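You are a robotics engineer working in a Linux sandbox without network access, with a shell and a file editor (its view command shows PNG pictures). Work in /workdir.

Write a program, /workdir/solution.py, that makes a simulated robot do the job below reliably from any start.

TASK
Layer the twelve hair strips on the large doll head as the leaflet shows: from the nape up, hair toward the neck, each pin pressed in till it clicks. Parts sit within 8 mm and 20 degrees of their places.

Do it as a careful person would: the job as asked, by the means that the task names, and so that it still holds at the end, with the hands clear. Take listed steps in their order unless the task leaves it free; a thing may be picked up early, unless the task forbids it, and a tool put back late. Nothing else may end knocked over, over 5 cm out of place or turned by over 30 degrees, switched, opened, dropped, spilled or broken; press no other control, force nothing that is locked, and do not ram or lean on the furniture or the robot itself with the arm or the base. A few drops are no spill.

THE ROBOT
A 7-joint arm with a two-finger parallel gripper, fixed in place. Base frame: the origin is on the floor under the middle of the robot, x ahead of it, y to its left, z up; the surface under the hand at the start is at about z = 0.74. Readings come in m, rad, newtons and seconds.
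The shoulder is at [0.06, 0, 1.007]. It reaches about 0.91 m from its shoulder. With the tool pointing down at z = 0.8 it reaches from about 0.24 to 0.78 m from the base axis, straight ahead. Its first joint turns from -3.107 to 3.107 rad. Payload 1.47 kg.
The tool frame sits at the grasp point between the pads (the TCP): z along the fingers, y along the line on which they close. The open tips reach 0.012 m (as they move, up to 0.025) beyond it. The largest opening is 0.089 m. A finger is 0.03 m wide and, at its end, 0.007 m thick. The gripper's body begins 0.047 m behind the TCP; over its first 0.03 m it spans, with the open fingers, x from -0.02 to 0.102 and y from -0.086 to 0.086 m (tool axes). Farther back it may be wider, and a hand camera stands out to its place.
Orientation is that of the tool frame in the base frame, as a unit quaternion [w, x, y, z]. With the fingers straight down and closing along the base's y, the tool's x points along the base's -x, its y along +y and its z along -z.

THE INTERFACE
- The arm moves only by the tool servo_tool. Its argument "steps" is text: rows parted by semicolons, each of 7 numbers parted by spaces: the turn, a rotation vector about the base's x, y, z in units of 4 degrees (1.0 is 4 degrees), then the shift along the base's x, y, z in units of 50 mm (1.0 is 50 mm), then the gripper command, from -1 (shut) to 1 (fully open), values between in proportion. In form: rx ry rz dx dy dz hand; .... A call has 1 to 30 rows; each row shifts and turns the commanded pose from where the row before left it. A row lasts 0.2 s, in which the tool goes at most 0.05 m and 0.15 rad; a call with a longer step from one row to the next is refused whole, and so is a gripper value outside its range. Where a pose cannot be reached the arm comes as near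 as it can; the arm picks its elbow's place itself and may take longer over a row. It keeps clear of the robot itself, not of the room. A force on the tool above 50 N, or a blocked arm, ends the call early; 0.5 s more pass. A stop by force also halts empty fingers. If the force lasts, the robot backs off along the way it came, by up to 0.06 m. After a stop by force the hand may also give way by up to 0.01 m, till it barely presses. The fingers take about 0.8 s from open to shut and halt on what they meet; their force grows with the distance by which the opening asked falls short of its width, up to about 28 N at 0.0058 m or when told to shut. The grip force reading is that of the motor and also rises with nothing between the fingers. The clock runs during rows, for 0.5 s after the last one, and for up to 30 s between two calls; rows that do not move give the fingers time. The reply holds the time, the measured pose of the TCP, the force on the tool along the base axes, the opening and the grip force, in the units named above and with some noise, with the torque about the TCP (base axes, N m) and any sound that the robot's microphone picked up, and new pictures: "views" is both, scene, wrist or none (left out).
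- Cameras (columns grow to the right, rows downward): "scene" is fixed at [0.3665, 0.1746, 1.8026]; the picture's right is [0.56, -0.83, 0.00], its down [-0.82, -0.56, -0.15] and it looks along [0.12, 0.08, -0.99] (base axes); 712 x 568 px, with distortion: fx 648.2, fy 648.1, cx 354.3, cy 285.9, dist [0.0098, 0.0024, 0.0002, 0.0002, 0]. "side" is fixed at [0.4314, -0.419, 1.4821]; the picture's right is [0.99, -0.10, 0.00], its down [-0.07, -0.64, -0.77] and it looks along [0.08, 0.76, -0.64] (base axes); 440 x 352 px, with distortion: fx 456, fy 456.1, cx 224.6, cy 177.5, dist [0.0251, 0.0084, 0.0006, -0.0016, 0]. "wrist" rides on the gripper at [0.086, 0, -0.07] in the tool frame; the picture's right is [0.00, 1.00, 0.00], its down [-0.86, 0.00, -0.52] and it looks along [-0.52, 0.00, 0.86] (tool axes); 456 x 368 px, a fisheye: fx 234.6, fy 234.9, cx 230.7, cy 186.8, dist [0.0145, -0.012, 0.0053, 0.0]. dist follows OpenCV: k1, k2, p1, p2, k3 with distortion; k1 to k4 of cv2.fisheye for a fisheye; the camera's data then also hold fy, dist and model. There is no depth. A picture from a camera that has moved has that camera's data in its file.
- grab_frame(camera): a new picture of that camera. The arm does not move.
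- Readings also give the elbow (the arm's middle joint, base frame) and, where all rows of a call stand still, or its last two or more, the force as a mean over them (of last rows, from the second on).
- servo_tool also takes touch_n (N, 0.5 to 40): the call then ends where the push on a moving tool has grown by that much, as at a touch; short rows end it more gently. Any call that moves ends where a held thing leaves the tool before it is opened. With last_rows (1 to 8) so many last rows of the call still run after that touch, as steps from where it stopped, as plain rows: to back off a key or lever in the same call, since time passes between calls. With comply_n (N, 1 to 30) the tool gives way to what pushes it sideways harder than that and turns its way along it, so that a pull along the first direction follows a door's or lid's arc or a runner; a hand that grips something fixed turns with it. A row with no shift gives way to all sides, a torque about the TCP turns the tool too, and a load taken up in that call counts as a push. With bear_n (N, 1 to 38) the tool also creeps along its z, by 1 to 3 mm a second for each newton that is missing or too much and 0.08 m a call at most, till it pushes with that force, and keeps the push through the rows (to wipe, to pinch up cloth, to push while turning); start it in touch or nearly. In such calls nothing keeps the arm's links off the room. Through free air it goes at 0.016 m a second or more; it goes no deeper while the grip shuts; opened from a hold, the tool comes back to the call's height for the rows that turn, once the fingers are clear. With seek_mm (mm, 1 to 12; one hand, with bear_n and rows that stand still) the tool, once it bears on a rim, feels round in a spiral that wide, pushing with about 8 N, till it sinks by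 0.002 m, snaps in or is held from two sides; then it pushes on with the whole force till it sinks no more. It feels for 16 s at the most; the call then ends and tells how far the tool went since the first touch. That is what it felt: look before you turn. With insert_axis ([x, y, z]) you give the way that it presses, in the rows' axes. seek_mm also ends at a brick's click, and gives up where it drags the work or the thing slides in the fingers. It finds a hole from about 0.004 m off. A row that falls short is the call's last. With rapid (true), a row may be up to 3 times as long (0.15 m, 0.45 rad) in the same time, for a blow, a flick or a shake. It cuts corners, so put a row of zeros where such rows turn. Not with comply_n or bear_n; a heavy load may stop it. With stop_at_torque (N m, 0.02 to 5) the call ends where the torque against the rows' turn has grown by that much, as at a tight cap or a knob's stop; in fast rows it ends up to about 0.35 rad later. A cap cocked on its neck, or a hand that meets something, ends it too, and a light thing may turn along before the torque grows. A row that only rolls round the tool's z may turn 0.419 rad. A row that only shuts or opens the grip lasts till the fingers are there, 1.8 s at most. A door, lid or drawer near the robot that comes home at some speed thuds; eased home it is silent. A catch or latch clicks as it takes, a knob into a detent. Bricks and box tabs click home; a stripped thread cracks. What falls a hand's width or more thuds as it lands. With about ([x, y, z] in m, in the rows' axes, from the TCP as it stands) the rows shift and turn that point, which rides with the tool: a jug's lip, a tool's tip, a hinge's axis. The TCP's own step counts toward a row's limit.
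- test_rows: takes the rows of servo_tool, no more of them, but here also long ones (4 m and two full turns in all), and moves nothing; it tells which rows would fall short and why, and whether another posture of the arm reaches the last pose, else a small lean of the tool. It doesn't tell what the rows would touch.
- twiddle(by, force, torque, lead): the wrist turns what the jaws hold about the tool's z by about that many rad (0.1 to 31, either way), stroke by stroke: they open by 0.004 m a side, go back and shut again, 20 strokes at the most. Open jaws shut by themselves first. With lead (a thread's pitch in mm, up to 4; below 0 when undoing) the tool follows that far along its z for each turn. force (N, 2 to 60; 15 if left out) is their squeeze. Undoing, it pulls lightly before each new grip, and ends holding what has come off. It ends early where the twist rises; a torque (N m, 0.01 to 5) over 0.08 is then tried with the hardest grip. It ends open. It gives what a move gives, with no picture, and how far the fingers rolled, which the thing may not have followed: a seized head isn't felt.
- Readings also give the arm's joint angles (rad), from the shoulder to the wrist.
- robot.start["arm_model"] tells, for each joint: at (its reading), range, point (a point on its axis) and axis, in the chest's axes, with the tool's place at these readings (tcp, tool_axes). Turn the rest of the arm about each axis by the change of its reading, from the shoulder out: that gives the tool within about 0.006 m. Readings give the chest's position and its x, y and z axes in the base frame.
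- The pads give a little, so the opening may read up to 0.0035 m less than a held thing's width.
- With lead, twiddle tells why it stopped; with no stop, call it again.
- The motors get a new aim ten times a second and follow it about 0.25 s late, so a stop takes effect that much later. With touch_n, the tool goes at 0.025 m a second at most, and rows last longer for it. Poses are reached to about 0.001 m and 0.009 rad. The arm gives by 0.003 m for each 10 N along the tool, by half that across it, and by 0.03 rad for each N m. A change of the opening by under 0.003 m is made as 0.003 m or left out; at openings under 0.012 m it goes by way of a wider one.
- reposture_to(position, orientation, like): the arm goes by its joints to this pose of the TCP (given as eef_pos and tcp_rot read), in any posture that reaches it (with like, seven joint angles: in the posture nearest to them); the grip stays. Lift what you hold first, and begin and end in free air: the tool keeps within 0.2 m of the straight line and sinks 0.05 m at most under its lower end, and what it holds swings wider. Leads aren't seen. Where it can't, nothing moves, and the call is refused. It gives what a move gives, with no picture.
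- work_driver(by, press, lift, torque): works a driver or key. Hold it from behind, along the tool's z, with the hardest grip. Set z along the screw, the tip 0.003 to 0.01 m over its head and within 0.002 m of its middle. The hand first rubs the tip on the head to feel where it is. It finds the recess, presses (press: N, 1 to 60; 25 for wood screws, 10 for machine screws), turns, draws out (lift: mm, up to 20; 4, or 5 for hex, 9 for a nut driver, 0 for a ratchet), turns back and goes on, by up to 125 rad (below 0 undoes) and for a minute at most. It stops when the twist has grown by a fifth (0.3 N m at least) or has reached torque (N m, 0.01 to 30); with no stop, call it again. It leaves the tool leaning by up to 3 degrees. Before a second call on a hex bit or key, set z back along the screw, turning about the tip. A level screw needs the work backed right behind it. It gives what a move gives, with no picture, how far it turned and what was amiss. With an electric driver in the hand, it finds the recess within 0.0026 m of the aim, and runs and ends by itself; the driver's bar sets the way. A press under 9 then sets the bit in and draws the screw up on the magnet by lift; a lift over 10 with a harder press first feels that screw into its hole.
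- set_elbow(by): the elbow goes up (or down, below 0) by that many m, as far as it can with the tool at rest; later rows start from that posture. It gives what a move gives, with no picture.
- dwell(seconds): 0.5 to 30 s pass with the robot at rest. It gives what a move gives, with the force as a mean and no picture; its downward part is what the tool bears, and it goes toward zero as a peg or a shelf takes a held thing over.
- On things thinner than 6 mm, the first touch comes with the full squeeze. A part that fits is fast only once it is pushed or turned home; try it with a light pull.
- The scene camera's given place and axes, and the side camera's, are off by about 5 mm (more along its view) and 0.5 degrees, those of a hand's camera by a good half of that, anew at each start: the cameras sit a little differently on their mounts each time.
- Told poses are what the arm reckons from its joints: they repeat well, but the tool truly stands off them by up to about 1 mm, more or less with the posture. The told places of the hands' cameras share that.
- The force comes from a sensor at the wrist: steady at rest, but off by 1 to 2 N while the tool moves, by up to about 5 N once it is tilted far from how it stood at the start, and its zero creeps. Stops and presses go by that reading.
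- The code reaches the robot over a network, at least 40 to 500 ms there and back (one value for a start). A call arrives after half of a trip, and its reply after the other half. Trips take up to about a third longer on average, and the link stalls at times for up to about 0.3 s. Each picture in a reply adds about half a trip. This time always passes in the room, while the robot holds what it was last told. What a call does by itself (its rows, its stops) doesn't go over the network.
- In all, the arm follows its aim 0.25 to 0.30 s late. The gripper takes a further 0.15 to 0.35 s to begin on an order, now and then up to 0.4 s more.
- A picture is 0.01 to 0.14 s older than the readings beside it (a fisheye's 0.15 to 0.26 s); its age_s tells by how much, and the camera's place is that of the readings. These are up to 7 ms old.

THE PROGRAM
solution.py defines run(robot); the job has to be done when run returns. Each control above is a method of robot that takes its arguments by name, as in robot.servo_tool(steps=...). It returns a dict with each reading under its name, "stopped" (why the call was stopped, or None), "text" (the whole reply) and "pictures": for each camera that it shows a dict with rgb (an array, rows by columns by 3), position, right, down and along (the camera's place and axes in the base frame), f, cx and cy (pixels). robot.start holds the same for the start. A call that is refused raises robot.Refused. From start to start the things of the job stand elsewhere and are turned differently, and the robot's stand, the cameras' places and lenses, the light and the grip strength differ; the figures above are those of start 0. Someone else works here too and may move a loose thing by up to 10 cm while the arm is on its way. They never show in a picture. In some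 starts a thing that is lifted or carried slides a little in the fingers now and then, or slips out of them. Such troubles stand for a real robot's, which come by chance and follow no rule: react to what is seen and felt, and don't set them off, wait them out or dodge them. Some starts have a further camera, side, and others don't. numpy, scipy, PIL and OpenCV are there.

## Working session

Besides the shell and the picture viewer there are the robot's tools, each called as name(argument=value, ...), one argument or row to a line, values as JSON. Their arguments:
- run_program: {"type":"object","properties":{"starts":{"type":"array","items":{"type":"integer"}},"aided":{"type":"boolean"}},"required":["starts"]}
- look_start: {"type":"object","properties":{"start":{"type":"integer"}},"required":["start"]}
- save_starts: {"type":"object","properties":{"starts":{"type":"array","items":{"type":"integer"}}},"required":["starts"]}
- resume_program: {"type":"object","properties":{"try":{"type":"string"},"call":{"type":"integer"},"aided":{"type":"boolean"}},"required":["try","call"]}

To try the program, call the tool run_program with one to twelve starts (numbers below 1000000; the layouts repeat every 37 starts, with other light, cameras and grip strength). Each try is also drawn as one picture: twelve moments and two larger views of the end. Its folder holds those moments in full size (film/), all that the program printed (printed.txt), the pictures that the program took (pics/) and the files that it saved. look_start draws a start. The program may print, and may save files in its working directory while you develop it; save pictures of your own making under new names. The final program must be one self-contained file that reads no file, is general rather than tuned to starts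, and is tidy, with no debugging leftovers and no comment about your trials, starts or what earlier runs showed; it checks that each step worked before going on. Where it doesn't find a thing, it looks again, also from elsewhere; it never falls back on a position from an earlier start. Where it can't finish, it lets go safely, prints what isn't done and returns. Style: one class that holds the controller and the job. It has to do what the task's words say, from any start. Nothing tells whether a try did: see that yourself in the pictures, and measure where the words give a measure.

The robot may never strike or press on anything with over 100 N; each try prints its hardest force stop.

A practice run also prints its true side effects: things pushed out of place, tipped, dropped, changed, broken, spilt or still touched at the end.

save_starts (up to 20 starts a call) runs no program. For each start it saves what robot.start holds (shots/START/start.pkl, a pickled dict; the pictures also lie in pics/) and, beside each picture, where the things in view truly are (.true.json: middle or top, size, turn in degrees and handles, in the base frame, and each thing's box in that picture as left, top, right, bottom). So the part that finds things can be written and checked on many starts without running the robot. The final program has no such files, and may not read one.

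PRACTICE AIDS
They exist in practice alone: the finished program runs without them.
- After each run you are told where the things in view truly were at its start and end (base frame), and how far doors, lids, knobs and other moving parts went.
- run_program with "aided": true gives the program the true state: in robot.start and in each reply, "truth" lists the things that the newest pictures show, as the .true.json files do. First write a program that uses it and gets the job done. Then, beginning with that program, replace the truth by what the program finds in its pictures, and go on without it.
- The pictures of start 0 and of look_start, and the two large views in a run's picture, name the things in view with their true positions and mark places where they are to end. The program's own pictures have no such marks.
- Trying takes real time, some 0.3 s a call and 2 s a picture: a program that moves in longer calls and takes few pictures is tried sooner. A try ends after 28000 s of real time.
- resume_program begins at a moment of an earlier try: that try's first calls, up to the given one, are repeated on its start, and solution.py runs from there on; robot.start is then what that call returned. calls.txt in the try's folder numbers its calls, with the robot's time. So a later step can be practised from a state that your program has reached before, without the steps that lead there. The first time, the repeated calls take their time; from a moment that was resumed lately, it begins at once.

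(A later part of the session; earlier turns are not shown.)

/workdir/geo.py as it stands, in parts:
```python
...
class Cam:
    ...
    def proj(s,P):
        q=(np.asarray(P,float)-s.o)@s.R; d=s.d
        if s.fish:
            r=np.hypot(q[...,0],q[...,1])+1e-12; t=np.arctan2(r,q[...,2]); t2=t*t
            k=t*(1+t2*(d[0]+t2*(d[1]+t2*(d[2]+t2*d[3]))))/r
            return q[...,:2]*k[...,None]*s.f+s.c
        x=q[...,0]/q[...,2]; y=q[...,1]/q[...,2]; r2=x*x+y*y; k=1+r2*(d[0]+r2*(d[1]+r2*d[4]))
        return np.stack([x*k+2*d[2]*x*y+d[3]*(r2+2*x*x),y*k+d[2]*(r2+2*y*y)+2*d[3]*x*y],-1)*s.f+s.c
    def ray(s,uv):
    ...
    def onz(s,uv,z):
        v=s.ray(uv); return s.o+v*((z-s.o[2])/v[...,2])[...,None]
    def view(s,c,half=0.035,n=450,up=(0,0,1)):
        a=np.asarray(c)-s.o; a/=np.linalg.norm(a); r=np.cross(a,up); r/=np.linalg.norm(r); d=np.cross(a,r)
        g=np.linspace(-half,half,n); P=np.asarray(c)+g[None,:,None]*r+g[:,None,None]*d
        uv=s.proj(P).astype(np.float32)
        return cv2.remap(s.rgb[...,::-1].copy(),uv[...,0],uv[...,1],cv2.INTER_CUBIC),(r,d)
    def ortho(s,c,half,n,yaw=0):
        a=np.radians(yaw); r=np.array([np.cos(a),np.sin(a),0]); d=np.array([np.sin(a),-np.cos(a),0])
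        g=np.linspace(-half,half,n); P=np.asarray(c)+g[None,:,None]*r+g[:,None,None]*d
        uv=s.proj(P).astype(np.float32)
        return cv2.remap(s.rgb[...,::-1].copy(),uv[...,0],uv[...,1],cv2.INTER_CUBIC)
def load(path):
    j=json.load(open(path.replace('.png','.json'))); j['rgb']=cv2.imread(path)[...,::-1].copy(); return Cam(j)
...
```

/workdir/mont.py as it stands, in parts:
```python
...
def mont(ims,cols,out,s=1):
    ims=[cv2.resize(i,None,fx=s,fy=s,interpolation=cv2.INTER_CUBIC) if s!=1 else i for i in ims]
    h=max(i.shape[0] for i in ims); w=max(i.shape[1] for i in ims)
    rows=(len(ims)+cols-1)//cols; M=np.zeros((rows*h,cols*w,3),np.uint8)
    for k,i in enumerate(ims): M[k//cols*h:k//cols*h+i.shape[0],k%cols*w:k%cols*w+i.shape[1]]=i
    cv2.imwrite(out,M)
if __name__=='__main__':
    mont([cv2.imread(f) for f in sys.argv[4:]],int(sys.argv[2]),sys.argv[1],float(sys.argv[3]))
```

```bash
cd /workdir; head -60 runs/005_start1/printed.txt; python3 - <<'E'
from geo import *; from mont import mont
L=pickle.load(open('runs/005_start1/log.pkl','rb'))
mont([l['pic']['rgb'][...,::-1] for l in L[:16]],4,'v/a.png')
E
```

```text
rp [ 0.7705 -0.0198 -0.      1.8248 -0.0001  1.3367 -0.0148] 5.856326589049389e-16 [0.85, -0.016, -0.08, 1.822, 0.002, 1.34, -0.017] None 2.8 [ 0.1  0.1 -0.3] [0.0182 0.2555 0.0282]
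clock: 2.8
eef_pos: [0.4001, 0.3301, 1.0497]
tcp_rot: [-0.001, 0.924, 0.383, -0.002]
wrist_force: [0.2, 0.3, 0.1]
moment: [-0.04, 0.04, 0.02]
grip_width: 0.0888
grip_force: 0.0
joint angles: [0.85, -0.016, -0.08, 1.822, 0.002, 1.34, -0.017]
elbow: [0.095, 0.033, 1.3011]
chest position: [0.0, -0.0, 1.0069]
chest axes: [[1.0, 0.0, 0.0], [0.0, 1.0, 0.0], [0.0, 0.0, 1.0]]
still [0.4003 0.33   1.0498] [0.0, 0.923, 0.384, -0.002]
still [0.4003 0.33   1.0498] [0.0, 0.923, 0.384, -0.002]
still [0.4003 0.33   1.0498] [0.0, 0.923, 0.384, -0.002]
45 31 0 None [0.749, -0.291, 0.021, 2.51, 0.026, 0.38, -0.03] [-0.1402 -0.5402  0.4117] [-0.0129 -0.1134 -0.3615] [ 0.1307  0.0438 -0.4864]
   again [-0.6402  0.3598  0.2117] [-0.0006 -0.1746  0.1595]
45 10 0 None [0.745, 0.037, 0.024, 1.976, 0.007, 0.956, -0.021] [ 0.4931  0.0931 -0.4637] [0.0578 0.3316 0.1223] [ 0.0881 -0.0873  0.3409]
   again [ 0.2931 -0.0069 -0.4637] [ 0.1999 -0.2056 -0.4151]
45 45 0 None [0.815, -0.312, -0.026, 2.803, 0.086, -0.133, -0.087] [-0.33   -0.03    0.6796] [-0.2469 -0.0176 -0.1621] [0.1377 0.3459 0.3521]
   again [-0.33    0.27   -0.2204] [-0.2369  0.0536  0.3675]
90 31 0 None [1.922, -0.419, -1.281, 2.314, 0.08, 0.628, -1.03] [ 0.6    -0.8865  0.3102] [0.3563 0.1346 0.1214] [-0.1247  0.7158  0.486 ]
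   again [-0.4     0.5135  0.1102] [-0.0776 -0.0997  0.0564]
135 15 0 None [2.665, -0.497, -1.815, 1.829, -0.236, 1.182, -1.45] [ 0.0879 -0.6879 -0.9679] [ 0.268   0.0618 -0.0811] [-0.1626 -0.2395 -0.194 ]
   again [-0.4121  0.2121  0.3321] [-0.3257 -0.1841 -0.0488]
180 31 0 None [3.063, -1.171, -1.623, 1.108, -0.689, 1.93, -1.927] [-1.8135 -0.1    -0.0898] [-0.3423 -0.5098 -2.5203] [-0.0458 -0.4711 -0.1243]
   again [-1.7135 -1.4     0.1102] [-0.4527 -0.5098 -2.4897]
0 31 0 None [1.805, -0.147, -0.801, 2.267, -0.792, 0.824, 1.499] [0.3135 1.9    0.5102] [-0.0306  0.0376  0.1104] [-0.5562  0.6176  0.4608]
   again [ 0.7135  0.2    -0.5898] [-0.0306  0.1481  0.1104]
-45 15 0 None [1.709, 0.257, -0.894, 1.834, -0.07, 1.161, 1.641] [-0.6879 -0.1121 -0.0679] [-0.3139  0.2031  0.1035] [0.2373 0.0372 0.1533]
   again [ 0.5121 -0.8121 -0.2679] [ 0.3358 -0.2052 -0.376 ]
-90 31 0 None [1.44, 0.824, -0.86, 1.108, 0.176, 1.794, 2.234] [0.3    0.5865 0.2102] [-0.1003  0.4339  0.0479] [ 0.1584  0.0397 -0.0734]
   again [ 0.2    -0.4135  0.9102] [0.1557 0.0217 0.0781]
45 31 25 None [2.042, -1.042, -1.421, 2.367, -0.799, 0.654, 0.161] [ 0.776   0.6843 -1.9592] [ 0.1701 -0.0243  0.0553] [ 0.0077 -0.1849 -0.5172]
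   again [-0.224  -0.3157  0.1408] [-0.0529  0.0116 -0.0452]
45 31 -25 None [1.923, -0.194, -0.845, 2.349, -1.07, 0.834, 1.127] [-0.3157  0.076   0.4408] [ 0.0551 -0.0112 -0.1903] [0.3727 0.2955 0.3443]
   again [-0.0157 -0.024   0.6408] [ 0.0919 -0.0219 -0.2925]
45 31 0 None [1.939, -0.731, -0.913, 2.241, -0.853, 0.951, 0.581] [ 0.036  -0.464  -0.8806] [ 0.3028 -0.2016  0.4789] [ 0.0905  0.2128 -0.1273]
   again [0.236  0.136  0.3194] [-0.3689  0.2173 -0.0368]
45 31 0 None [2.011, -0.51, -1.283, 2.494, -1.121, 0.456, 0.796] [-0.4659 -0.1659  0.0072] [-0.1117 -0.0348 -0.1456] [-0.2856  0.1077 -0.5538]
   again [ 0.7341  0.1341 -0.0928] [-0.1117 -0.0348 -0.1456]
rp [ 1.0884 -0.0049 -0.      1.9509 -0.0001  1.1958  0.303 ] 3.1729413532591766e-16 [1.173, -0.005, -0.084, 1.951, -0.003, 1.196, 0.307] None 2.5 [-0.2 -0.3  0.2] [-0.1059 -0.0439 -0.0776]
rp [ 0.7705 -0.0198 -0.      1.8248 -0.0001  1.3367 -0.0148] 5.856326589049389e-16 [0.995, -0.024, -0.223, 1.829, -0.005, 1.333, -0.009] None 1.3999999999999986 [ 0.2 -0.8  0.1] [ 0.0438 -0.1058 -0.2273]
rp [-0.0399  0.0827 -0.      1.8472 -0.0001  1.2119 -0.0399] 3.430429413606912e-16 [-0.023, 0.08, -0.021, 1.852, 0.007, 1.208, -0.049] None 2.1000000000000014 [-0.5 -0.3 -0.5] [ 0.3438 -0.1146  0.2292]
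0.0888 0.0888 stopped in row 22: the force on the tool changed by as much as was asked; the commanded pose now lies on the row's line, as far along as the tool got [ 0.5607 -0.0195  0.7531] [0.0, 0.2, 0.5]
     [ 0.5608 -0.0196  0.7531] [0.08, 0.25, 0.25]
0.06 0.0599 stopped in row 9: the force on the tool changed by as much as was asked; the commanded pose now lies on the row's line, as far along as the tool got [ 0.5596 -0.0198  0.7617] [-0.1, 0.1, 0.8]
     [ 0.5597 -0.0198  0.7617] [0.03, 0.19, 0.51]
0.04 0.04 stopped in row 8: the force on the tool changed by as much as was asked; the commanded pose now lies on the row's line, as far along as the tool got [ 0.5606 -0.0202  0.7648] [0.2, 0.2, 0.4]
     [ 0.5605 -0.0202  0.7648] [0.27, 0.36, 0.34]
0.03 0.03 stopped in row 7: the force on the tool changed by as much as was asked; the commanded pose now lies on the row's line, as far along as the tool got [ 0.5598 -0.0201  0.7653] [-0.2, 0.4, 0.7]
     [ 0.56   -0.0202  0.7653] [-0.01, 0.39, 0.5]
0.02 0.0199 stopped in row 7: the force on the tool changed by as much as was asked; the commanded pose now lies on the row's line, as far along as the tool got [ 0.5594 -0.0194  0.7658] [-0.1, 0.3, 0.7]
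     [ 0.5594 -0.0194  0.7658] [-0.07, 0.22, 0.54]
0.016 0.016 stopped in row 7: the force on the tool changed by as much as was asked; the commanded pose now lies on the row's line, as far along as the tool got [ 0.5608 -0.0202  0.7658] [-0.3, 0.2, 0.8]
     [ 0.5608 -0.0203  0.7658] [-0.14, 0.21, 0.5]
0.008 0.0081 stopped in row 7: the force on the tool changed by as much as was asked; the commanded pose now lies on the row's line, as far along as the tool got [ 0.5596 -0.0199  0.7655] [-0.3, 0.3, 0.6]
     [ 0.5596 -0.0199  0.7655] [-0.19, 0.34, 0.31]
0.0 0.0 stopped in row 7: the force on the tool changed by as much as was asked; the commanded pose now lies on the row's line, as far along as the tool got [ 0.5597 -0.02    0.7647] [0.1, 0.2, 0.7]
     [ 0.5597 -0.02    0.7647] [0.07, 0.31, 0.53]
```

View /workdir/v/a.png

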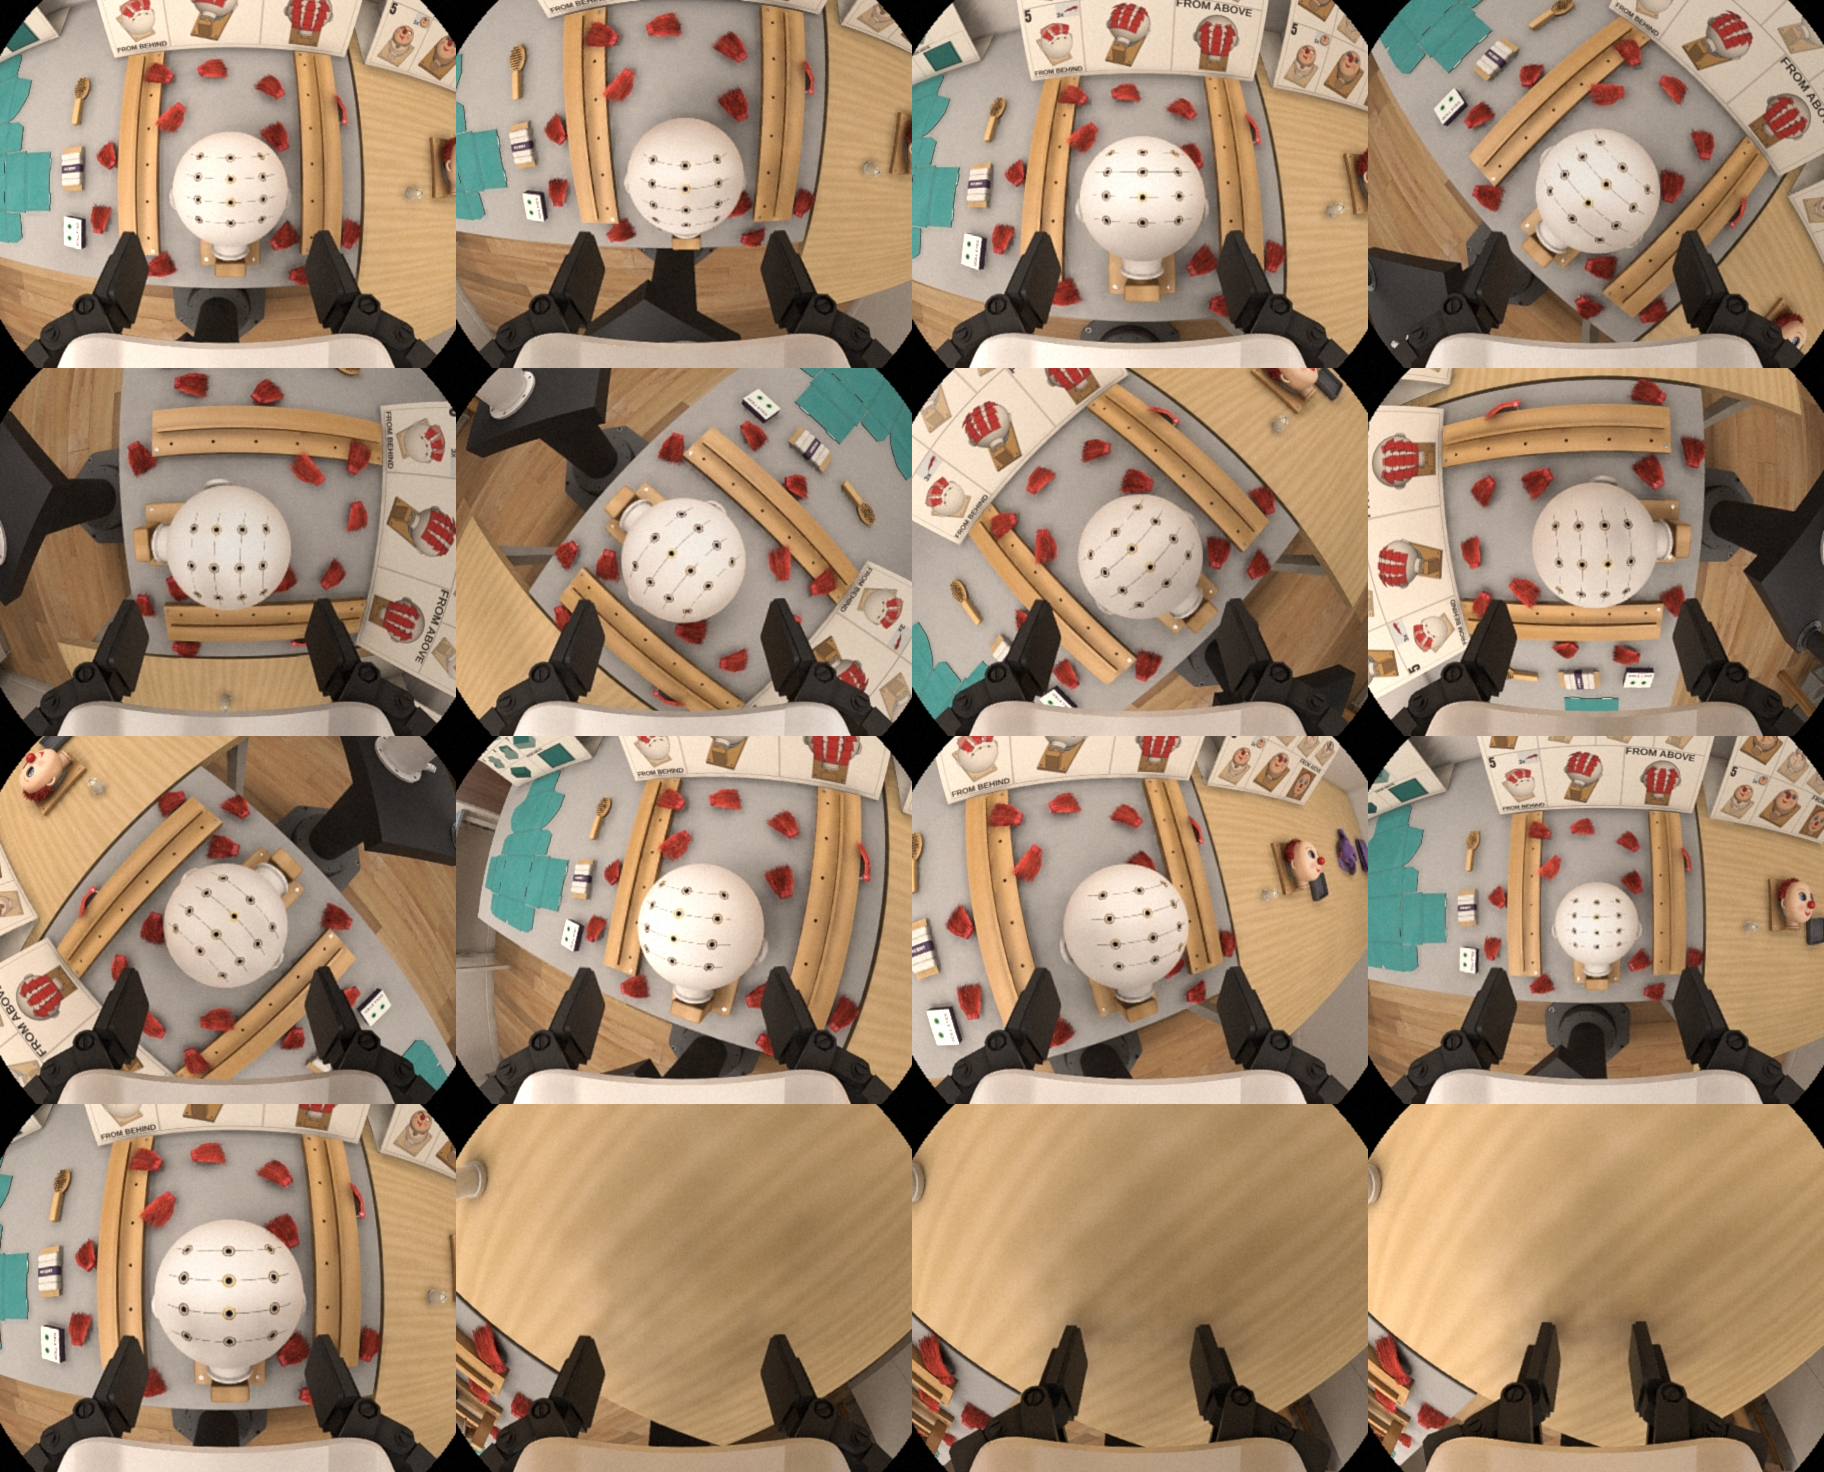

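```bash
cd /workdir && cat > t1.py <<'E'
from geo import *; from mont import mont
from scipy.optimize import least_squares
L=[l for l in pickle.load(open('runs/005_start1/log.pkl','rb')) if l['tag']=='head']
C=[Cam(l['pic']) for l in L]
mont([C[k].view([0.44,0.365,0.86],0.075,800,up=(1,1,0))[0] for k in (12,1)],2,'v/a.png')
print({k:v for k,v in L[0]['pic'].items() if k!='rgb'})
for l,c in zip(L,C): print((c.o-l['p'])@l['R'], Rot.from_matrix(l['R'].T@c.R).as_euler('zyx',degrees=True))
E
python3 t1.py
```

```text
{'position': array([0.4294, 0.3608, 1.0903]), 'right': array([ 0.7092, -0.705 ,  0.0019]), 'down': array([-0.705 , -0.7092,  0.0005]), 'along': array([ 0.0011, -0.0018, -1.    ]), 'f': 234.6, 'cx': 230.7, 'cy': 186.8, 'fy': 234.9, 'dist': array([ 0.0145, -0.012 ,  0.0053,  0.    ]), 'model': 'fisheye', 'age_s': 0.195}
[ 0.0862  0.     -0.0699] [ 89.9958 -31.1515   0.0128]
[ 0.0858 -0.0002 -0.0703] [ 89.97   -31.1188  -0.0448]
[ 0.0861  0.0002 -0.0699] [ 89.9157 -31.1759  -0.0249]
[ 0.0861 -0.0001 -0.0699] [ 90.0188 -31.1459   0.0162]
[ 0.0862 -0.0001 -0.0698] [ 90.0706 -31.1112   0.0306]
[ 0.0864  0.0003 -0.0698] [ 89.969  -31.1494  -0.0072]
[ 0.0859 -0.0001 -0.0702] [ 89.8594 -31.0352  -0.1315]
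[ 0.0861  0.0004 -0.0699] [ 89.9642 -31.1356  -0.0449]
[ 0.0861  0.0006 -0.0698] [ 89.9999 -31.0162   0.082 ]
[ 0.0857 -0.0002 -0.0699] [ 89.9675 -31.0725   0.0022]
[ 0.0859 -0.0002 -0.0701] [ 89.9306 -31.0649   0.0488]
[ 0.0861 -0.0003 -0.0699] [ 89.9243 -31.131   -0.1745]
[ 0.086  -0.0004 -0.0702] [ 89.9816 -31.0429  -0.0203]
```

View /workdir/v/a.png

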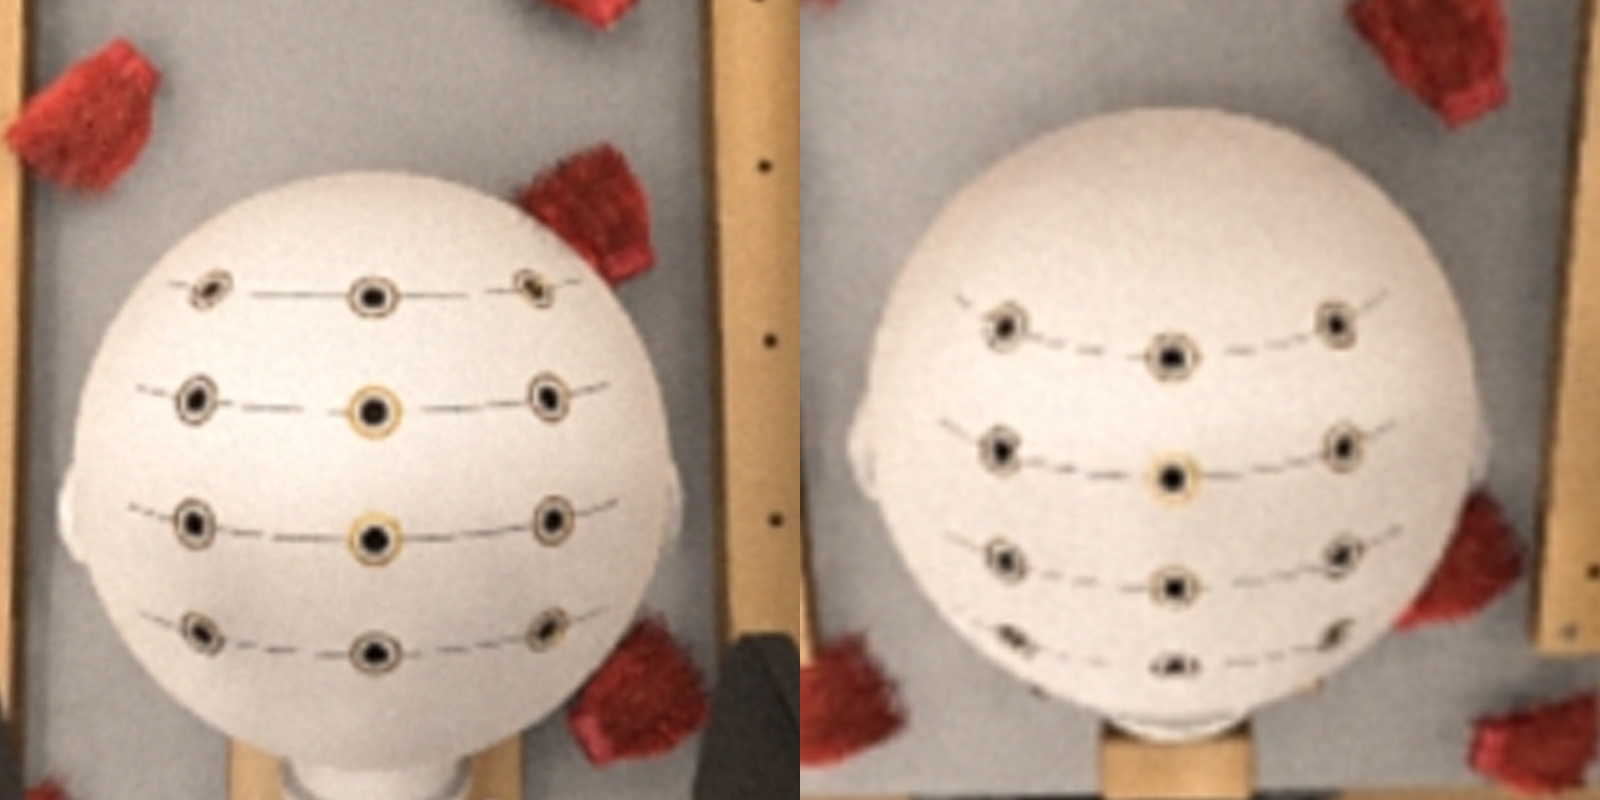

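```bash
cd /workdir && cat > t1.py <<'E'
from geo import *; from mont import mont
from scipy.optimize import least_squares
import copy
L=[l for l in pickle.load(open('runs/005_start1/log.pkl','rb')) if l['tag']=='head']
C=[Cam(l['pic']) for l in L]
def dots(c,cen,rad):
    g=c.rgb.astype(np.float32).mean(2); 
    d=cv2.GaussianBlur(g,(0,0),4)-cv2.GaussianBlur(g,(0,0),1.0)
    mx=(d==cv2.dilate(d,np.ones((7,7))))&(d>22)
    out=[]
    for y,x in zip(*np.nonzero(mx)):
        v=c.ray([x,y]); w=cen-c.o
        if np.linalg.norm(w-v*(w@v))>rad: continue
        dx=(d[y,x+1]-d[y,x-1])/2/(2*d[y,x]-d[y,x+1]-d[y,x-1]); dy=(d[y+1,x]-d[y-1,x])/2/(2*d[y,x]-d[y+1,x]-d[y-1,x])
        out.append((x+dx,y+dy))
    return np.array(out)
cen=np.array([0.437,0.366,0.82])
D=[dots(c,cen,0.062) for c in C]; print([len(d) for d in D])
def hit(c,uv,cen,r):
    v=c.ray(uv); w=cen-c.o; b=v@w; return c.o+v*(b-np.sqrt(np.maximum(0,b*b-w@w+r*r)))[:,None]
P=hit(C[12],D[12],cen,0.07); 
u=np.array([1,1,0])/2**.5; v=np.array([-1,1,0])/2**.5
P=P[np.argsort(P@u)]; P=np.vstack([g[np.argsort(g@v)] for g in P.reshape(4,3,3)]); print(P)
def adj(c,x):
    d=copy.copy(c); d.o=c.o+c.R@x[:3]; d.R=c.R@Rot.from_rotvec(x[3:6]).as_matrix(); d.f=c.f*(1+x[6]); d.c=c.c+x[7:9]; return d
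x=np.r_[np.zeros(9),P.ravel()]
for th,free in ((8,0),(4,0),(1.5,0),(1.5,1),(1.5,0)):
    obs=[]
    for k,c in enumerate(C):
        P=x[9:].reshape(-1,3); uv=adj(c,x).proj(P)
        for i in range(12):
            n=(P[i]-cen)/0.07; w=c.o-P[i]; w/=np.linalg.norm(w)
            e=np.linalg.norm(D[k]-uv[i],axis=1)
            if e.min()<th and n@w>0.6: obs.append((k,i,*D[k][e.argmin()]))
    obs=np.array(obs)
    def res(x):
        P=x[9:].reshape(-1,3)
        return np.concatenate([(adj(c,x).proj(P[obs[obs[:,0]==k,1].astype(int)])-obs[obs[:,0]==k,2:]).ravel() for k,c in enumerate(C)]+[x[6:9]*(0 if free else 1e4)])
    r=least_squares(res,x,x_scale='jac',loss='soft_l1',f_scale=0.5); x=r.x
    print(len(obs),r.fun.std(),x[:3]*1000,np.degrees(x[3:6]),x[6:9])
f=r.fun[:-3].reshape(-1,2)
for k in range(13): print(k,f[obs[:,0]==k].mean(0),f[obs[:,0]==k].std(0))
P=x[9:].reshape(-1,3)
s=least_squares(lambda y:np.linalg.norm(P-y[:3],axis=1)-y[3],np.r_[cen,0.07]); print(s.x,s.fun*1000)
Q=P-s.x[:3]; v=(Q[2::3]-Q[0::3]).mean(0); print(v); v[2]=0; v/=np.linalg.norm(v); u=np.cross(v,[0,0,1]); print(np.degrees(np.arctan2(u[1],u[0])))
Q=Q@np.c_[u,v,[0,0,1]]; print(np.c_[Q*1000,np.degrees(np.arctan2(Q[:,0],Q[:,2])),np.degrees(np.arcsin(Q[:,1]/s.x[3]))])
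pickle.dump((x,s.x,u),open('he1.pkl','wb'))
E
python3 t1.py
```

```text
[16, 13, 15, 14, 13, 12, 15, 11, 12, 15, 17, 13, 24]Traceback (most recent call last):
  File "/workdir/t1.py", line 23, in <module>
    P=P[np.argsort(P@u)]; P=np.vstack([g[np.argsort(g@v)] for g in P.reshape(4,3,3)]); print(P)
                                                                   ~~~~~~~~~^^^^^^^
ValueError: cannot reshape array of size 72 into shape (4,3,3)
```

```bash
cd /workdir && sed -i 's/np.ones((7,7))))&(d>22)/np.ones((9,9))))\&(d>42)/' t1.py && python3 t1.py
```

```text
[12, 9, 14, 12, 11, 12, 12, 11, 12, 10, 14, 12, 12]
[[0.4292 0.3182 0.8705]
 [0.4061 0.3375 0.876 ]
 [0.4202 0.3517 0.8864]
 [0.4426 0.3327 0.8813]
 [0.4341 0.3658 0.8899]
 [0.4006 0.3739 0.8793]
 [0.4558 0.3478 0.8849]
 [0.4469 0.3787 0.8881]
 [0.4153 0.3876 0.883 ]
 [0.4671 0.3614 0.883 ]
 [0.4786 0.3732 0.8758]
 [0.4297 0.3992 0.8812]]
98 0.2250650048703602 [ 2.2284 -2.2108 -4.6672] [ 0.1613  0.3377 -0.2013] [ 0. -0. -0.]
128 0.19689319660529492 [ 2.2686 -2.2095 -5.401 ] [ 0.1691  0.3196 -0.3785] [ 0.  0. -0.]
127 0.19729175760026044 [ 2.2546 -2.1999 -5.3985] [ 0.1718  0.3233 -0.381 ] [ 0.  0. -0.]
127 0.195690752875421 [ 2.2198 -2.0804 -5.27  ] [ 1.2373  0.7928 -0.3472] [ 0.0322  2.0696 -4.4648]
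128 14.15843899776868 [ 1.7909 -1.6761 -5.1678] [ 1.1186  0.666  -0.3262] [ 0.0226 -0.0016 -0.0014]
0 [-1.0775  3.3597] [0.1882 0.2327]
1 [-0.8637  2.9242] [0.2411 0.2797]
2 [-1.2302  3.2173] [0.1866 0.2263]
3 [-0.7773  3.4731] [0.2466 0.2521]
4 [-0.5177  3.6747] [0.1802 0.2344]
5 [-1.0986  3.7419] [0.225  0.2156]
6 [-0.9285  3.0241] [0.2357 0.2277]
7 [-0.9991  3.0751] [0.2697 0.2837]
8 [-1.1245  3.3995] [0.2526 0.2733]
9 [-0.5854  2.8819] [0.3099 0.2239]
10 [-0.7326  3.2255] [0.2145 0.2186]
11 [-0.8637  3.5719] [0.1941 0.1891]
12 [-0.4269  3.1102] [0.3473 0.2786]
[ 17727.2885  23497.4954 269121.8199 270725.7579] [ 9.4827  2.9857 -5.692   0.6804 -8.3561  0.6987 -1.2205 -4.8277 -1.3089  3.8398  0.0001  3.7189]
[-0.033   0.038   0.0027]
41.004623898384075
[[-2.8795e+07 -6.1014e+06 -2.6912e+08 -1.7389e+02 -1.2914e+00]
 [-2.8795e+07 -6.1013e+06 -2.6912e+08 -1.7389e+02 -1.2914e+00]
 [-2.8795e+07 -6.1013e+06 -2.6912e+08 -1.7389e+02 -1.2914e+00]
 [-2.8795e+07 -6.1014e+06 -2.6912e+08 -1.7389e+02 -1.2914e+00]
 [-2.8795e+07 -6.1013e+06 -2.6912e+08 -1.7389e+02 -1.2914e+00]
 [-2.8795e+07 -6.1013e+06 -2.6912e+08 -1.7389e+02 -1.2914e+00]
 [-2.8795e+07 -6.1014e+06 -2.6912e+08 -1.7389e+02 -1.2914e+00]
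 [-2.8795e+07 -6.1013e+06 -2.6912e+08 -1.7389e+02 -1.2914e+00]
 [-2.8795e+07 -6.1013e+06 -2.6912e+08 -1.7389e+02 -1.2914e+00]
 [-2.8795e+07 -6.1014e+06 -2.6912e+08 -1.7389e+02 -1.2914e+00]
 [-1.0108e+08  2.3472e+08 -8.9336e+07 -1.3147e+02  6.0113e+01]
 [-2.8795e+07 -6.1013e+06 -2.6912e+08 -1.7389e+02 -1.2914e+00]]
```

```bash
cd /workdir && python3 - <<'E'
s=open('t1.py').read()
s=s.replace("P=hit(C[12],D[12],cen,0.07); ","d=D[12]; print(d); d=d[np.argsort(-d[:,1])]; d=np.vstack([g[np.argsort(-g[:,0])] for g in d.reshape(4,3,2)]); P=hit(C[12],d,cen,0.07)")
s=s.replace("P=P[np.argsort(P@u)]; P=np.vstack([g[np.argsort(g@v)] for g in P.reshape(4,3,3)]); print(P)","")
s=s.replace("((8,0),(4,0),(1.5,0),(1.5,1),(1.5,0))","((8,0),(4,0),(1.5,0),(1.5,0))").replace("def dots(c,cen,rad):","def dots(c,cen,rad,th=42):").replace("(d>42)","(d>th)").replace("print([len(d) for d in D])","D[12]=dots(C[12],cen,0.058,50); print([len(d) for d in D])")
open('t1.py','w').write(s)
E
python3 t1.py
```

```text
[12, 9, 14, 12, 11, 12, 12, 11, 12, 10, 14, 12, 10]
[[187.1033 145.3582]
 [269.7649 145.0619]
 [228.1069 146.6642]
 [273.249  172.4583]
 [183.2446 173.5886]
 [228.3142 176.1763]
 [274.2863 203.8646]
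 [183.3738 204.7475]
 [228.6874 208.7276]
 [228.9806 237.0695]]Traceback (most recent call last):
  File "/workdir/t1.py", line 21, in <module>
    d=D[12]; print(d); d=d[np.argsort(-d[:,1])]; d=np.vstack([g[np.argsort(-g[:,0])] for g in d.reshape(4,3,2)]); P=hit(C[12],d,cen,0.07)
                                                                                              ~~~~~~~~~^^^^^^^
ValueError: cannot reshape array of size 20 into shape (4,3,2)
```

```bash
cd /workdir && sed -i 's/D\[12\]=dots(C\[12\],cen,0.058,50)/D[12]=np.vstack([dots(C[12],cen,0.058,50),[[185,232.5],[273,231.5]]])/' t1.py && python3 t1.py
```

```text
[12, 9, 14, 12, 11, 12, 12, 11, 12, 10, 14, 12, 12]
[[187.1033 145.3582]
 [269.7649 145.0619]
 [228.1069 146.6642]
 [273.249  172.4583]
 [183.2446 173.5886]
 [228.3142 176.1763]
 [274.2863 203.8646]
 [183.3738 204.7475]
 [228.6874 208.7276]
 [228.9806 237.0695]
 [185.     232.5   ]
 [273.     231.5   ]]
99 0.2220152680093043 [ 2.2101 -2.2114 -4.6062] [ 0.1591  0.3386 -0.2325] [ 0. -0. -0.]
138 0.2082494512778681 [ 2.2277 -2.2382 -3.513 ] [ 0.1558  0.3244 -0.393 ] [ 0.  0. -0.]
138 0.20824945182372118 [ 2.2277 -2.2382 -3.513 ] [ 0.1558  0.3244 -0.393 ] [ 0.  0. -0.]
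138 0.20824945182372118 [ 2.2277 -2.2382 -3.513 ] [ 0.1558  0.3244 -0.393 ] [ 0.  0. -0.]
0 [-0.2371  0.0886] [0.129  0.0858]
1 [-0.0772 -0.2748] [0.1103 0.0925]
2 [-0.4677 -0.0514] [0.0707 0.085 ]
3 [-0.0981  0.0719] [0.0636 0.1101]
4 [0.237  0.1541] [0.1085 0.1019]
5 [-0.1464  0.064 ] [0.0885 0.1219]
6 [ 0.0074 -0.0992] [0.0869 0.1088]
7 [ 0.1505 -0.007 ] [0.1099 0.0999]
8 [0.1012 0.0169] [0.1318 0.1215]
9 [ 0.0689 -0.3102] [0.1055 0.0773]
10 [0.1376 0.0937] [0.0853 0.0305]
11 [0.1763 0.0651] [0.1304 0.1504]
12 [0.1486 0.0402] [0.3219 0.2818]
[0.4322 0.3588 0.826  0.0649] [ 0.0004 -0.2521  0.0797  0.07    0.0896  0.0958  0.0011  0.0248  0.0045  0.0595 -0.1205 -0.0528]
[-0.042   0.0408 -0.0004]
45.804653456548486
[[-28.0019 -29.3023  50.738  -28.894  -26.8227]
 [-30.2499   0.3276  57.1768 -27.8815   0.2891]
 [-28.0843  30.0094  50.3794 -29.1377  27.5239]
 [ -8.8954 -29.2694  57.361   -8.8151 -26.7901]
 [-11.1708   0.3391  64.0606  -9.8917   0.2992]
 [ -8.9142  29.9002  57.0613  -8.8791  27.4154]
 [ 11.448  -28.9531  56.9897  11.3583 -26.4779]
 [  8.9849   0.3579  64.3381   7.95     0.3158]
 [ 11.4759  29.7243  56.5895  11.4637  27.2407]
 [ 31.2377 -28.1842  49.544   32.2316 -25.7225]
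 [ 28.3449   0.3332  58.291   25.932    0.294 ]
 [ 31.311   29.017   48.8652  32.6502  26.5409]]
```

```bash
cd /workdir && cat > t2.py <<'E'
from geo import *; from mont import mont
import copy
x,S,u=pickle.load(open('he1.pkl','rb'))
def adj(c,x=x):
    d=copy.copy(c); d.o=c.o+c.R@x[:3]; d.R=c.R@Rot.from_rotvec(x[3:6]).as_matrix(); return d
L=[l for l in pickle.load(open('runs/005_start1/log.pkl','rb')) if l['tag']=='head']
C=[adj(Cam(l['pic'])) for l in L]
v=np.cross([0,0,1],u); H=np.c_[u,v,[0,0,1]]; O=np.r_[S[:2],0.74]
def W(p): return O+np.asarray(p)/1000@H.T
def plane(c,p0,a,b,na,nb,s=1.0):
    P=np.asarray(p0)+(np.arange(na)/s)[None,:,None]*np.asarray(a)+(np.arange(nb)/s)[:,None,None]*np.asarray(b)
    uv=c.proj(W(P)).astype(np.float32); return cv2.remap(c.rgb[...,::-1].copy(),uv[...,0],uv[...,1],cv2.INTER_CUBIC)
if __name__=='__main__':
    ims=[]
    for k in (0,1):
        im=plane(C[k],[300,230,12],[0,-1,0],[-1,0,0],920,920,2)
        for g in range(0,920,100):
            cv2.line(im,(g+60,0),(g+60,920),(255,0,0),1); cv2.putText(im,str(230-(g+60)//2),(g+62,12),0,0.4,(255,0,0))
            cv2.line(im,(0,g),(920,g),(255,0,0),1); cv2.putText(im,str(300-g//2),(2,g+12),0,0.4,(255,0,0))
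        ims.append(im)
    mont(ims,2,'v/a.png')
E
python3 t2.py
```

```text
(no output)
```

View /workdir/v/a.png

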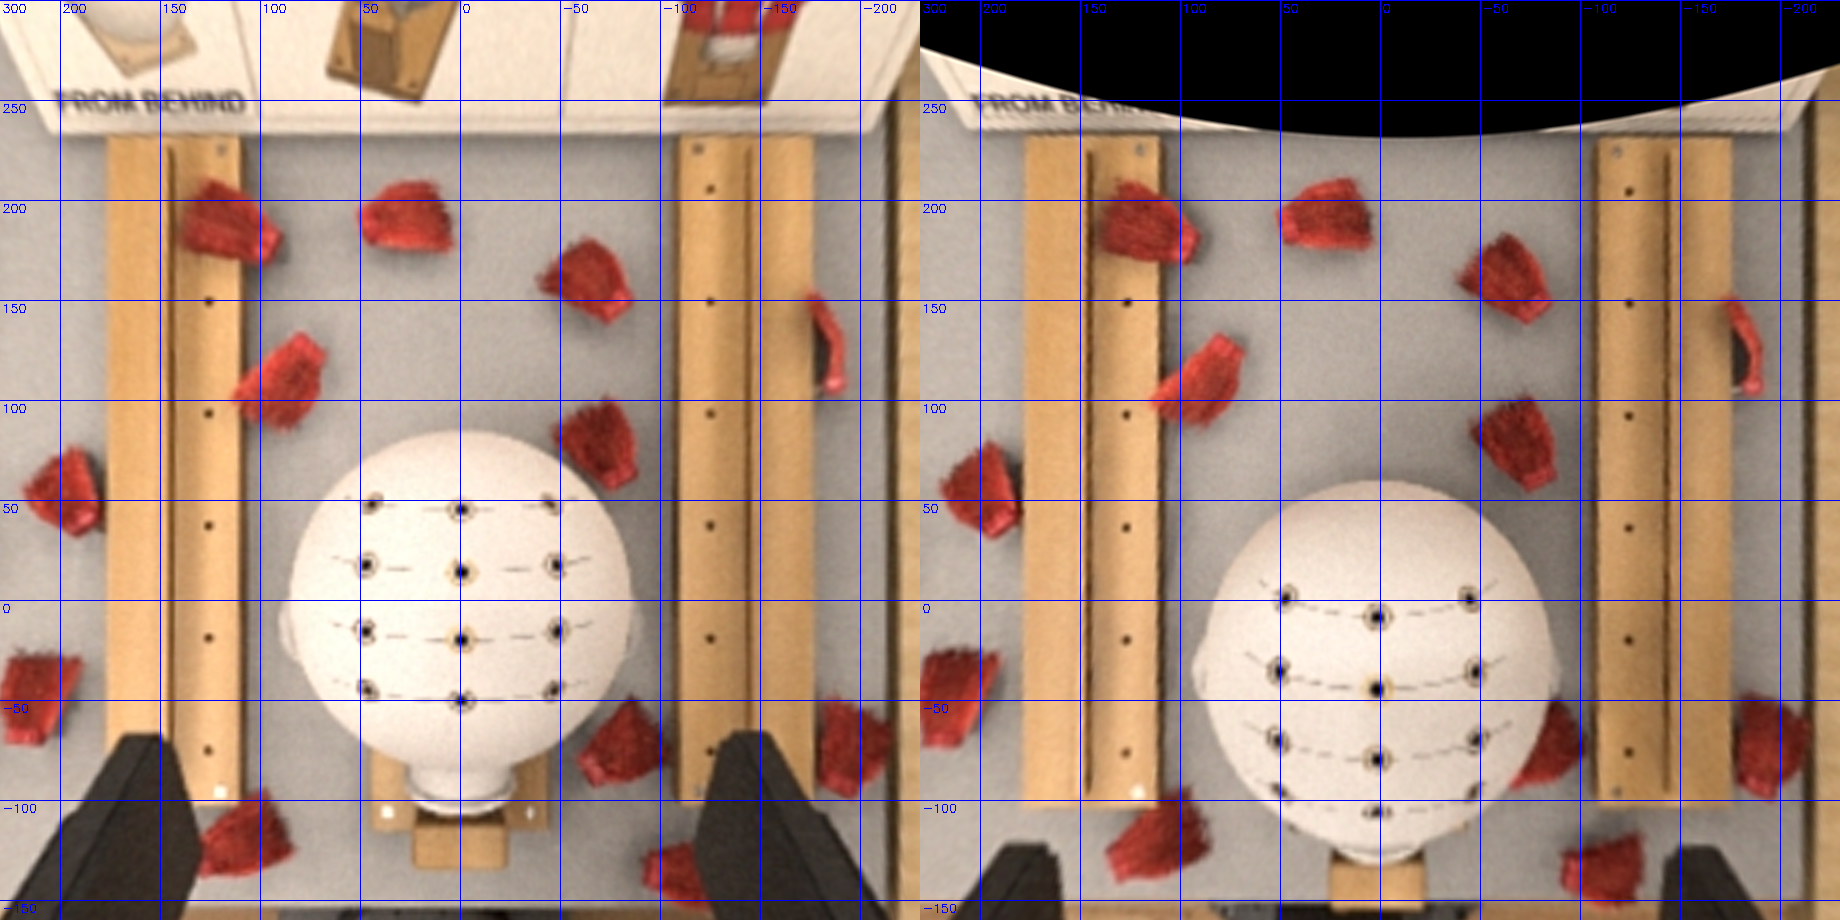

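```bash
cd /workdir && cat > t3.py <<'E'
from geo import *; from mont import mont
import time
Rh=0.065
def holes():
    out=[]; ax=np.array([np.cos(np.radians(18)),0,np.sin(np.radians(18))]); up=np.array([-ax[2],0,ax[0]])
    for pol in np.radians([100,82,64,46]):
        for s in (-1,0,1):
            az=s*0.03075/(Rh*np.sin(pol))
            out.append(np.cos(pol)*ax+np.sin(pol)*(np.cos(az)*up+np.sin(az)*np.array([0,1,0])))
    return np.array(out)
N=holes()
def dots(c,s1,s2,th):
    g=c.rgb.astype(np.float32).min(2)
    bg=cv2.morphologyEx(cv2.GaussianBlur(g,(0,0),0.8),cv2.MORPH_CLOSE,cv2.getStructuringElement(cv2.MORPH_ELLIPSE,(s2,s2)))
    d=(bg-cv2.GaussianBlur(g,(0,0),s1))/(bg+20)
    mx=(d==cv2.dilate(d,np.ones((5,5))))&(d>th)&(bg>110)
    y,x=np.nonzero(mx); return np.c_[x,y].astype(float),d
def find(c):
    uv,d=dots(c,1.0,9,0.25)
    P=c.onz(uv,0.886); ok=np.hypot(P[:,0],P[:,1])<0.95; P=P[ok]
    dd=cv2.dilate(d,np.ones((3,3))); dd=np.minimum(dd,0.4); flat=cv2.GaussianBlur(d,(0,0),1.0)
    best=[]
    M=(N[:-3]+N[3:]); M/=np.linalg.norm(M,axis=1,keepdims=True)
    ring=np.array([[np.cos(a)*0.85,np.sin(a)*0.85,0.527] for a in np.arange(12)*np.pi/6])
    T=np.vstack([N,M,ring])*Rh
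    for yaw in np.radians(np.arange(0,360,4)):
        R=Rot.from_euler('z',yaw).as_matrix()
        cen=c.onz(uv[ok],0.826+N[4,2]*Rh)-R@N[4]*Rh
        q=np.round(c.proj(cen[:,None]+T@R.T)).astype(int); x=np.clip(q[...,0],0,d.shape[1]-1); y=np.clip(q[...,1],0,d.shape[0]-1)
        s=dd[y[:,:12],x[:,:12]].mean(1)-1.5*flat[y[:,12:],x[:,12:]].mean(1)
        k=s.argmax(); best.append((s[k],np.degrees(yaw),*cen[k]))
    return np.array(best)
if __name__=='__main__':
    ims=[]; out={}
    for i in range(37):
        c=load(f'shots/{i}/pics/000_scene.png'); t=time.time(); B=find(c); b=B[B[:,0].argmax()]
        o=B[np.linalg.norm(B[:,2:4]-b[2:4],axis=1)>0.05]; fl=B[np.abs((B[:,1]-b[1])%360-180)<30]
        az=np.degrees(np.arctan2(b[3],b[2]-0.06))
        print(i,b,'else %.2f flip %.2f'%(o[:,0].max() if len(o) else 0,fl[:,0].max()),'r %.3f az %.0f rel %.0f'%(np.hypot(b[2]-0.06,b[3]),az,(b[1]-az+180)%360-180),'%.2f'%(time.time()-t))
        a=np.radians(b[1]); cc=np.r_[b[2:4],0.752]+0.06*np.array([np.cos(a),np.sin(a),0])
        im=c.ortho(cc,0.3,300,b[1]-90)
        for y in (-177,-109,109,177): cv2.line(im,(150-y//2,150-(233-60)//2),(150-y//2,150+81),(255,0,0),1)
        cv2.putText(im,str(i),(5,20),0,0.7,(0,0,255),2)
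        ims.append(im); out[i]=b
    mont(ims[:20],5,'v/a.png',1.25); mont(ims[20:],5,'v/b.png',1.25); pickle.dump(out,open('heads.pkl','wb'))
E
python3 t3.py
```

```text
0 [ 0.3944 44.      0.5034  0.2878  0.826 ] else 0.17 flip 0.27 r 0.529 az 33 rel 11 0.26
1 [ 0.3963 44.      0.4364  0.3673  0.826 ] else 0.17 flip 0.26 r 0.526 az 44 rel -0 0.25
2 [ 0.3539 88.      0.2465  0.4471  0.826 ] else 0.17 flip 0.28 r 0.484 az 67 rel 21 0.26
3 [ 0.3934 44.      0.5123  0.354   0.826 ] else 0.16 flip 0.26 r 0.574 az 38 rel 6 0.16
4 [ 0.3991 44.      0.3947  0.3175  0.826 ] else 0.17 flip 0.27 r 0.461 az 43 rel 1 0.29
5 [ 0.3931  0.      0.4071 -0.189   0.826 ] else 0.19 flip 0.31 r 0.395 az -29 rel 29 0.26
6 [ 0.3815 48.      0.5377  0.254   0.826 ] else 0.15 flip 0.24 r 0.541 az 28 rel 20 0.20
7 [ 0.3782 44.      0.4744  0.2535  0.826 ] else 0.17 flip 0.26 r 0.486 az 31 rel 13 0.21
8 [  0.3961 316.       0.21    -0.3674   0.826 ] else 0.18 flip 0.25 r 0.397 az -68 rel 24 0.21
9 [ 0.392  44.      0.5096  0.2159  0.826 ] else 0.18 flip 0.31 r 0.499 az 26 rel 18 0.24
10 [ 0.3947 44.      0.5111  0.2226  0.826 ] else 0.15 flip 0.26 r 0.503 az 26 rel 18 0.25
11 [ 0.3652 88.      0.4487  0.413   0.826 ] else 0.17 flip 0.25 r 0.567 az 47 rel 41 0.24
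12 [ 0.3838 48.      0.5269  0.1865  0.826 ] else 0.17 flip 0.26 r 0.503 az 22 rel 26 0.28
13 [0.3939 0.     0.5706 0.0962 0.826 ] else 0.17 flip 0.28 r 0.520 az 11 rel -11 0.20
14 [ 0.3865 44.      0.4716  0.2548  0.826 ] else 0.18 flip 0.26 r 0.484 az 32 rel 12 0.22
15 [ 0.3321 44.      0.4641  0.2489  0.826 ] else 0.13 flip 0.21 r 0.475 az 32 rel 12 0.16
16 [ 0.3956 44.      0.4721  0.3211  0.826 ] else 0.14 flip 0.28 r 0.522 az 38 rel 6 0.23
17 [ 0.3872 44.      0.5439  0.1782  0.826 ] else 0.16 flip 0.29 r 0.516 az 20 rel 24 0.25
18 [0.3362 0.     0.6099 0.2464 0.826 ] else 0.16 flip 0.23 r 0.603 az 24 rel -24 0.20
19 [ 0.3939 48.      0.4013  0.455   0.826 ] else 0.16 flip 0.25 r 0.569 az 53 rel -5 0.21
20 [ 0.3904 44.      0.3233  0.3282  0.826 ] else 0.18 flip 0.27 r 0.421 az 51 rel -7 0.22
21 [ 0.3729  0.      0.6092 -0.1952  0.826 ] else 0.13 flip 0.26 r 0.583 az -20 rel 20 0.11
22 [ 0.3975 44.      0.3643  0.2912  0.826 ] else 0.13 flip 0.28 r 0.421 az 44 rel 0 0.15
23 [ 0.3798 44.      0.5611  0.22    0.826 ] else 0.19 flip 0.24 r 0.547 az 24 rel 20 0.20
24 [ 0.3866 44.      0.4139  0.4687  0.826 ] else 0.17 flip 0.23 r 0.587 az 53 rel -9 0.24
25 [ 0.3522 44.      0.468   0.3214  0.826 ] else 0.15 flip 0.20 r 0.519 az 38 rel 6 0.18
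26 [0.3737 0.     0.5636 0.0909 0.826 ] else 0.16 flip 0.28 r 0.512 az 10 rel -10 0.17
27 [ 0.3968 92.      0.3082  0.4515  0.826 ] else 0.19 flip 0.25 r 0.515 az 61 rel 31 0.22
28 [ 0.3974 44.      0.4629  0.2557  0.826 ] else 0.17 flip 0.29 r 0.477 az 32 rel 12 0.25
29 [ 0.3785 92.      0.3473  0.4109  0.826 ] else 0.15 flip 0.24 r 0.501 az 55 rel 37 0.14
30 [ 0.3932 44.      0.5055  0.2903  0.826 ] else 0.15 flip 0.27 r 0.532 az 33 rel 11 0.18
31 [ 0.3977 44.      0.3225  0.4654  0.826 ] else 0.16 flip 0.26 r 0.534 az 61 rel -17 0.16
32 [ 0.3932 44.      0.4666  0.4018  0.826 ] else 0.17 flip 0.30 r 0.572 az 45 rel -1 0.16
33 [ 0.3927 44.      0.336   0.4536  0.826 ] else 0.18 flip 0.24 r 0.531 az 59 rel -15 0.17
34 [ 0.3867  0.      0.4623 -0.1502  0.826 ] else 0.17 flip 0.25 r 0.429 az -20 rel 20 0.20
35 [ 0.3918 44.      0.5107  0.1434  0.826 ] else 0.17 flip 0.27 r 0.473 az 18 rel 26 0.24
36 [ 0.3945 44.      0.4338  0.2898  0.826 ] else 0.17 flip 0.23 r 0.473 az 38 rel 6 0.26
```

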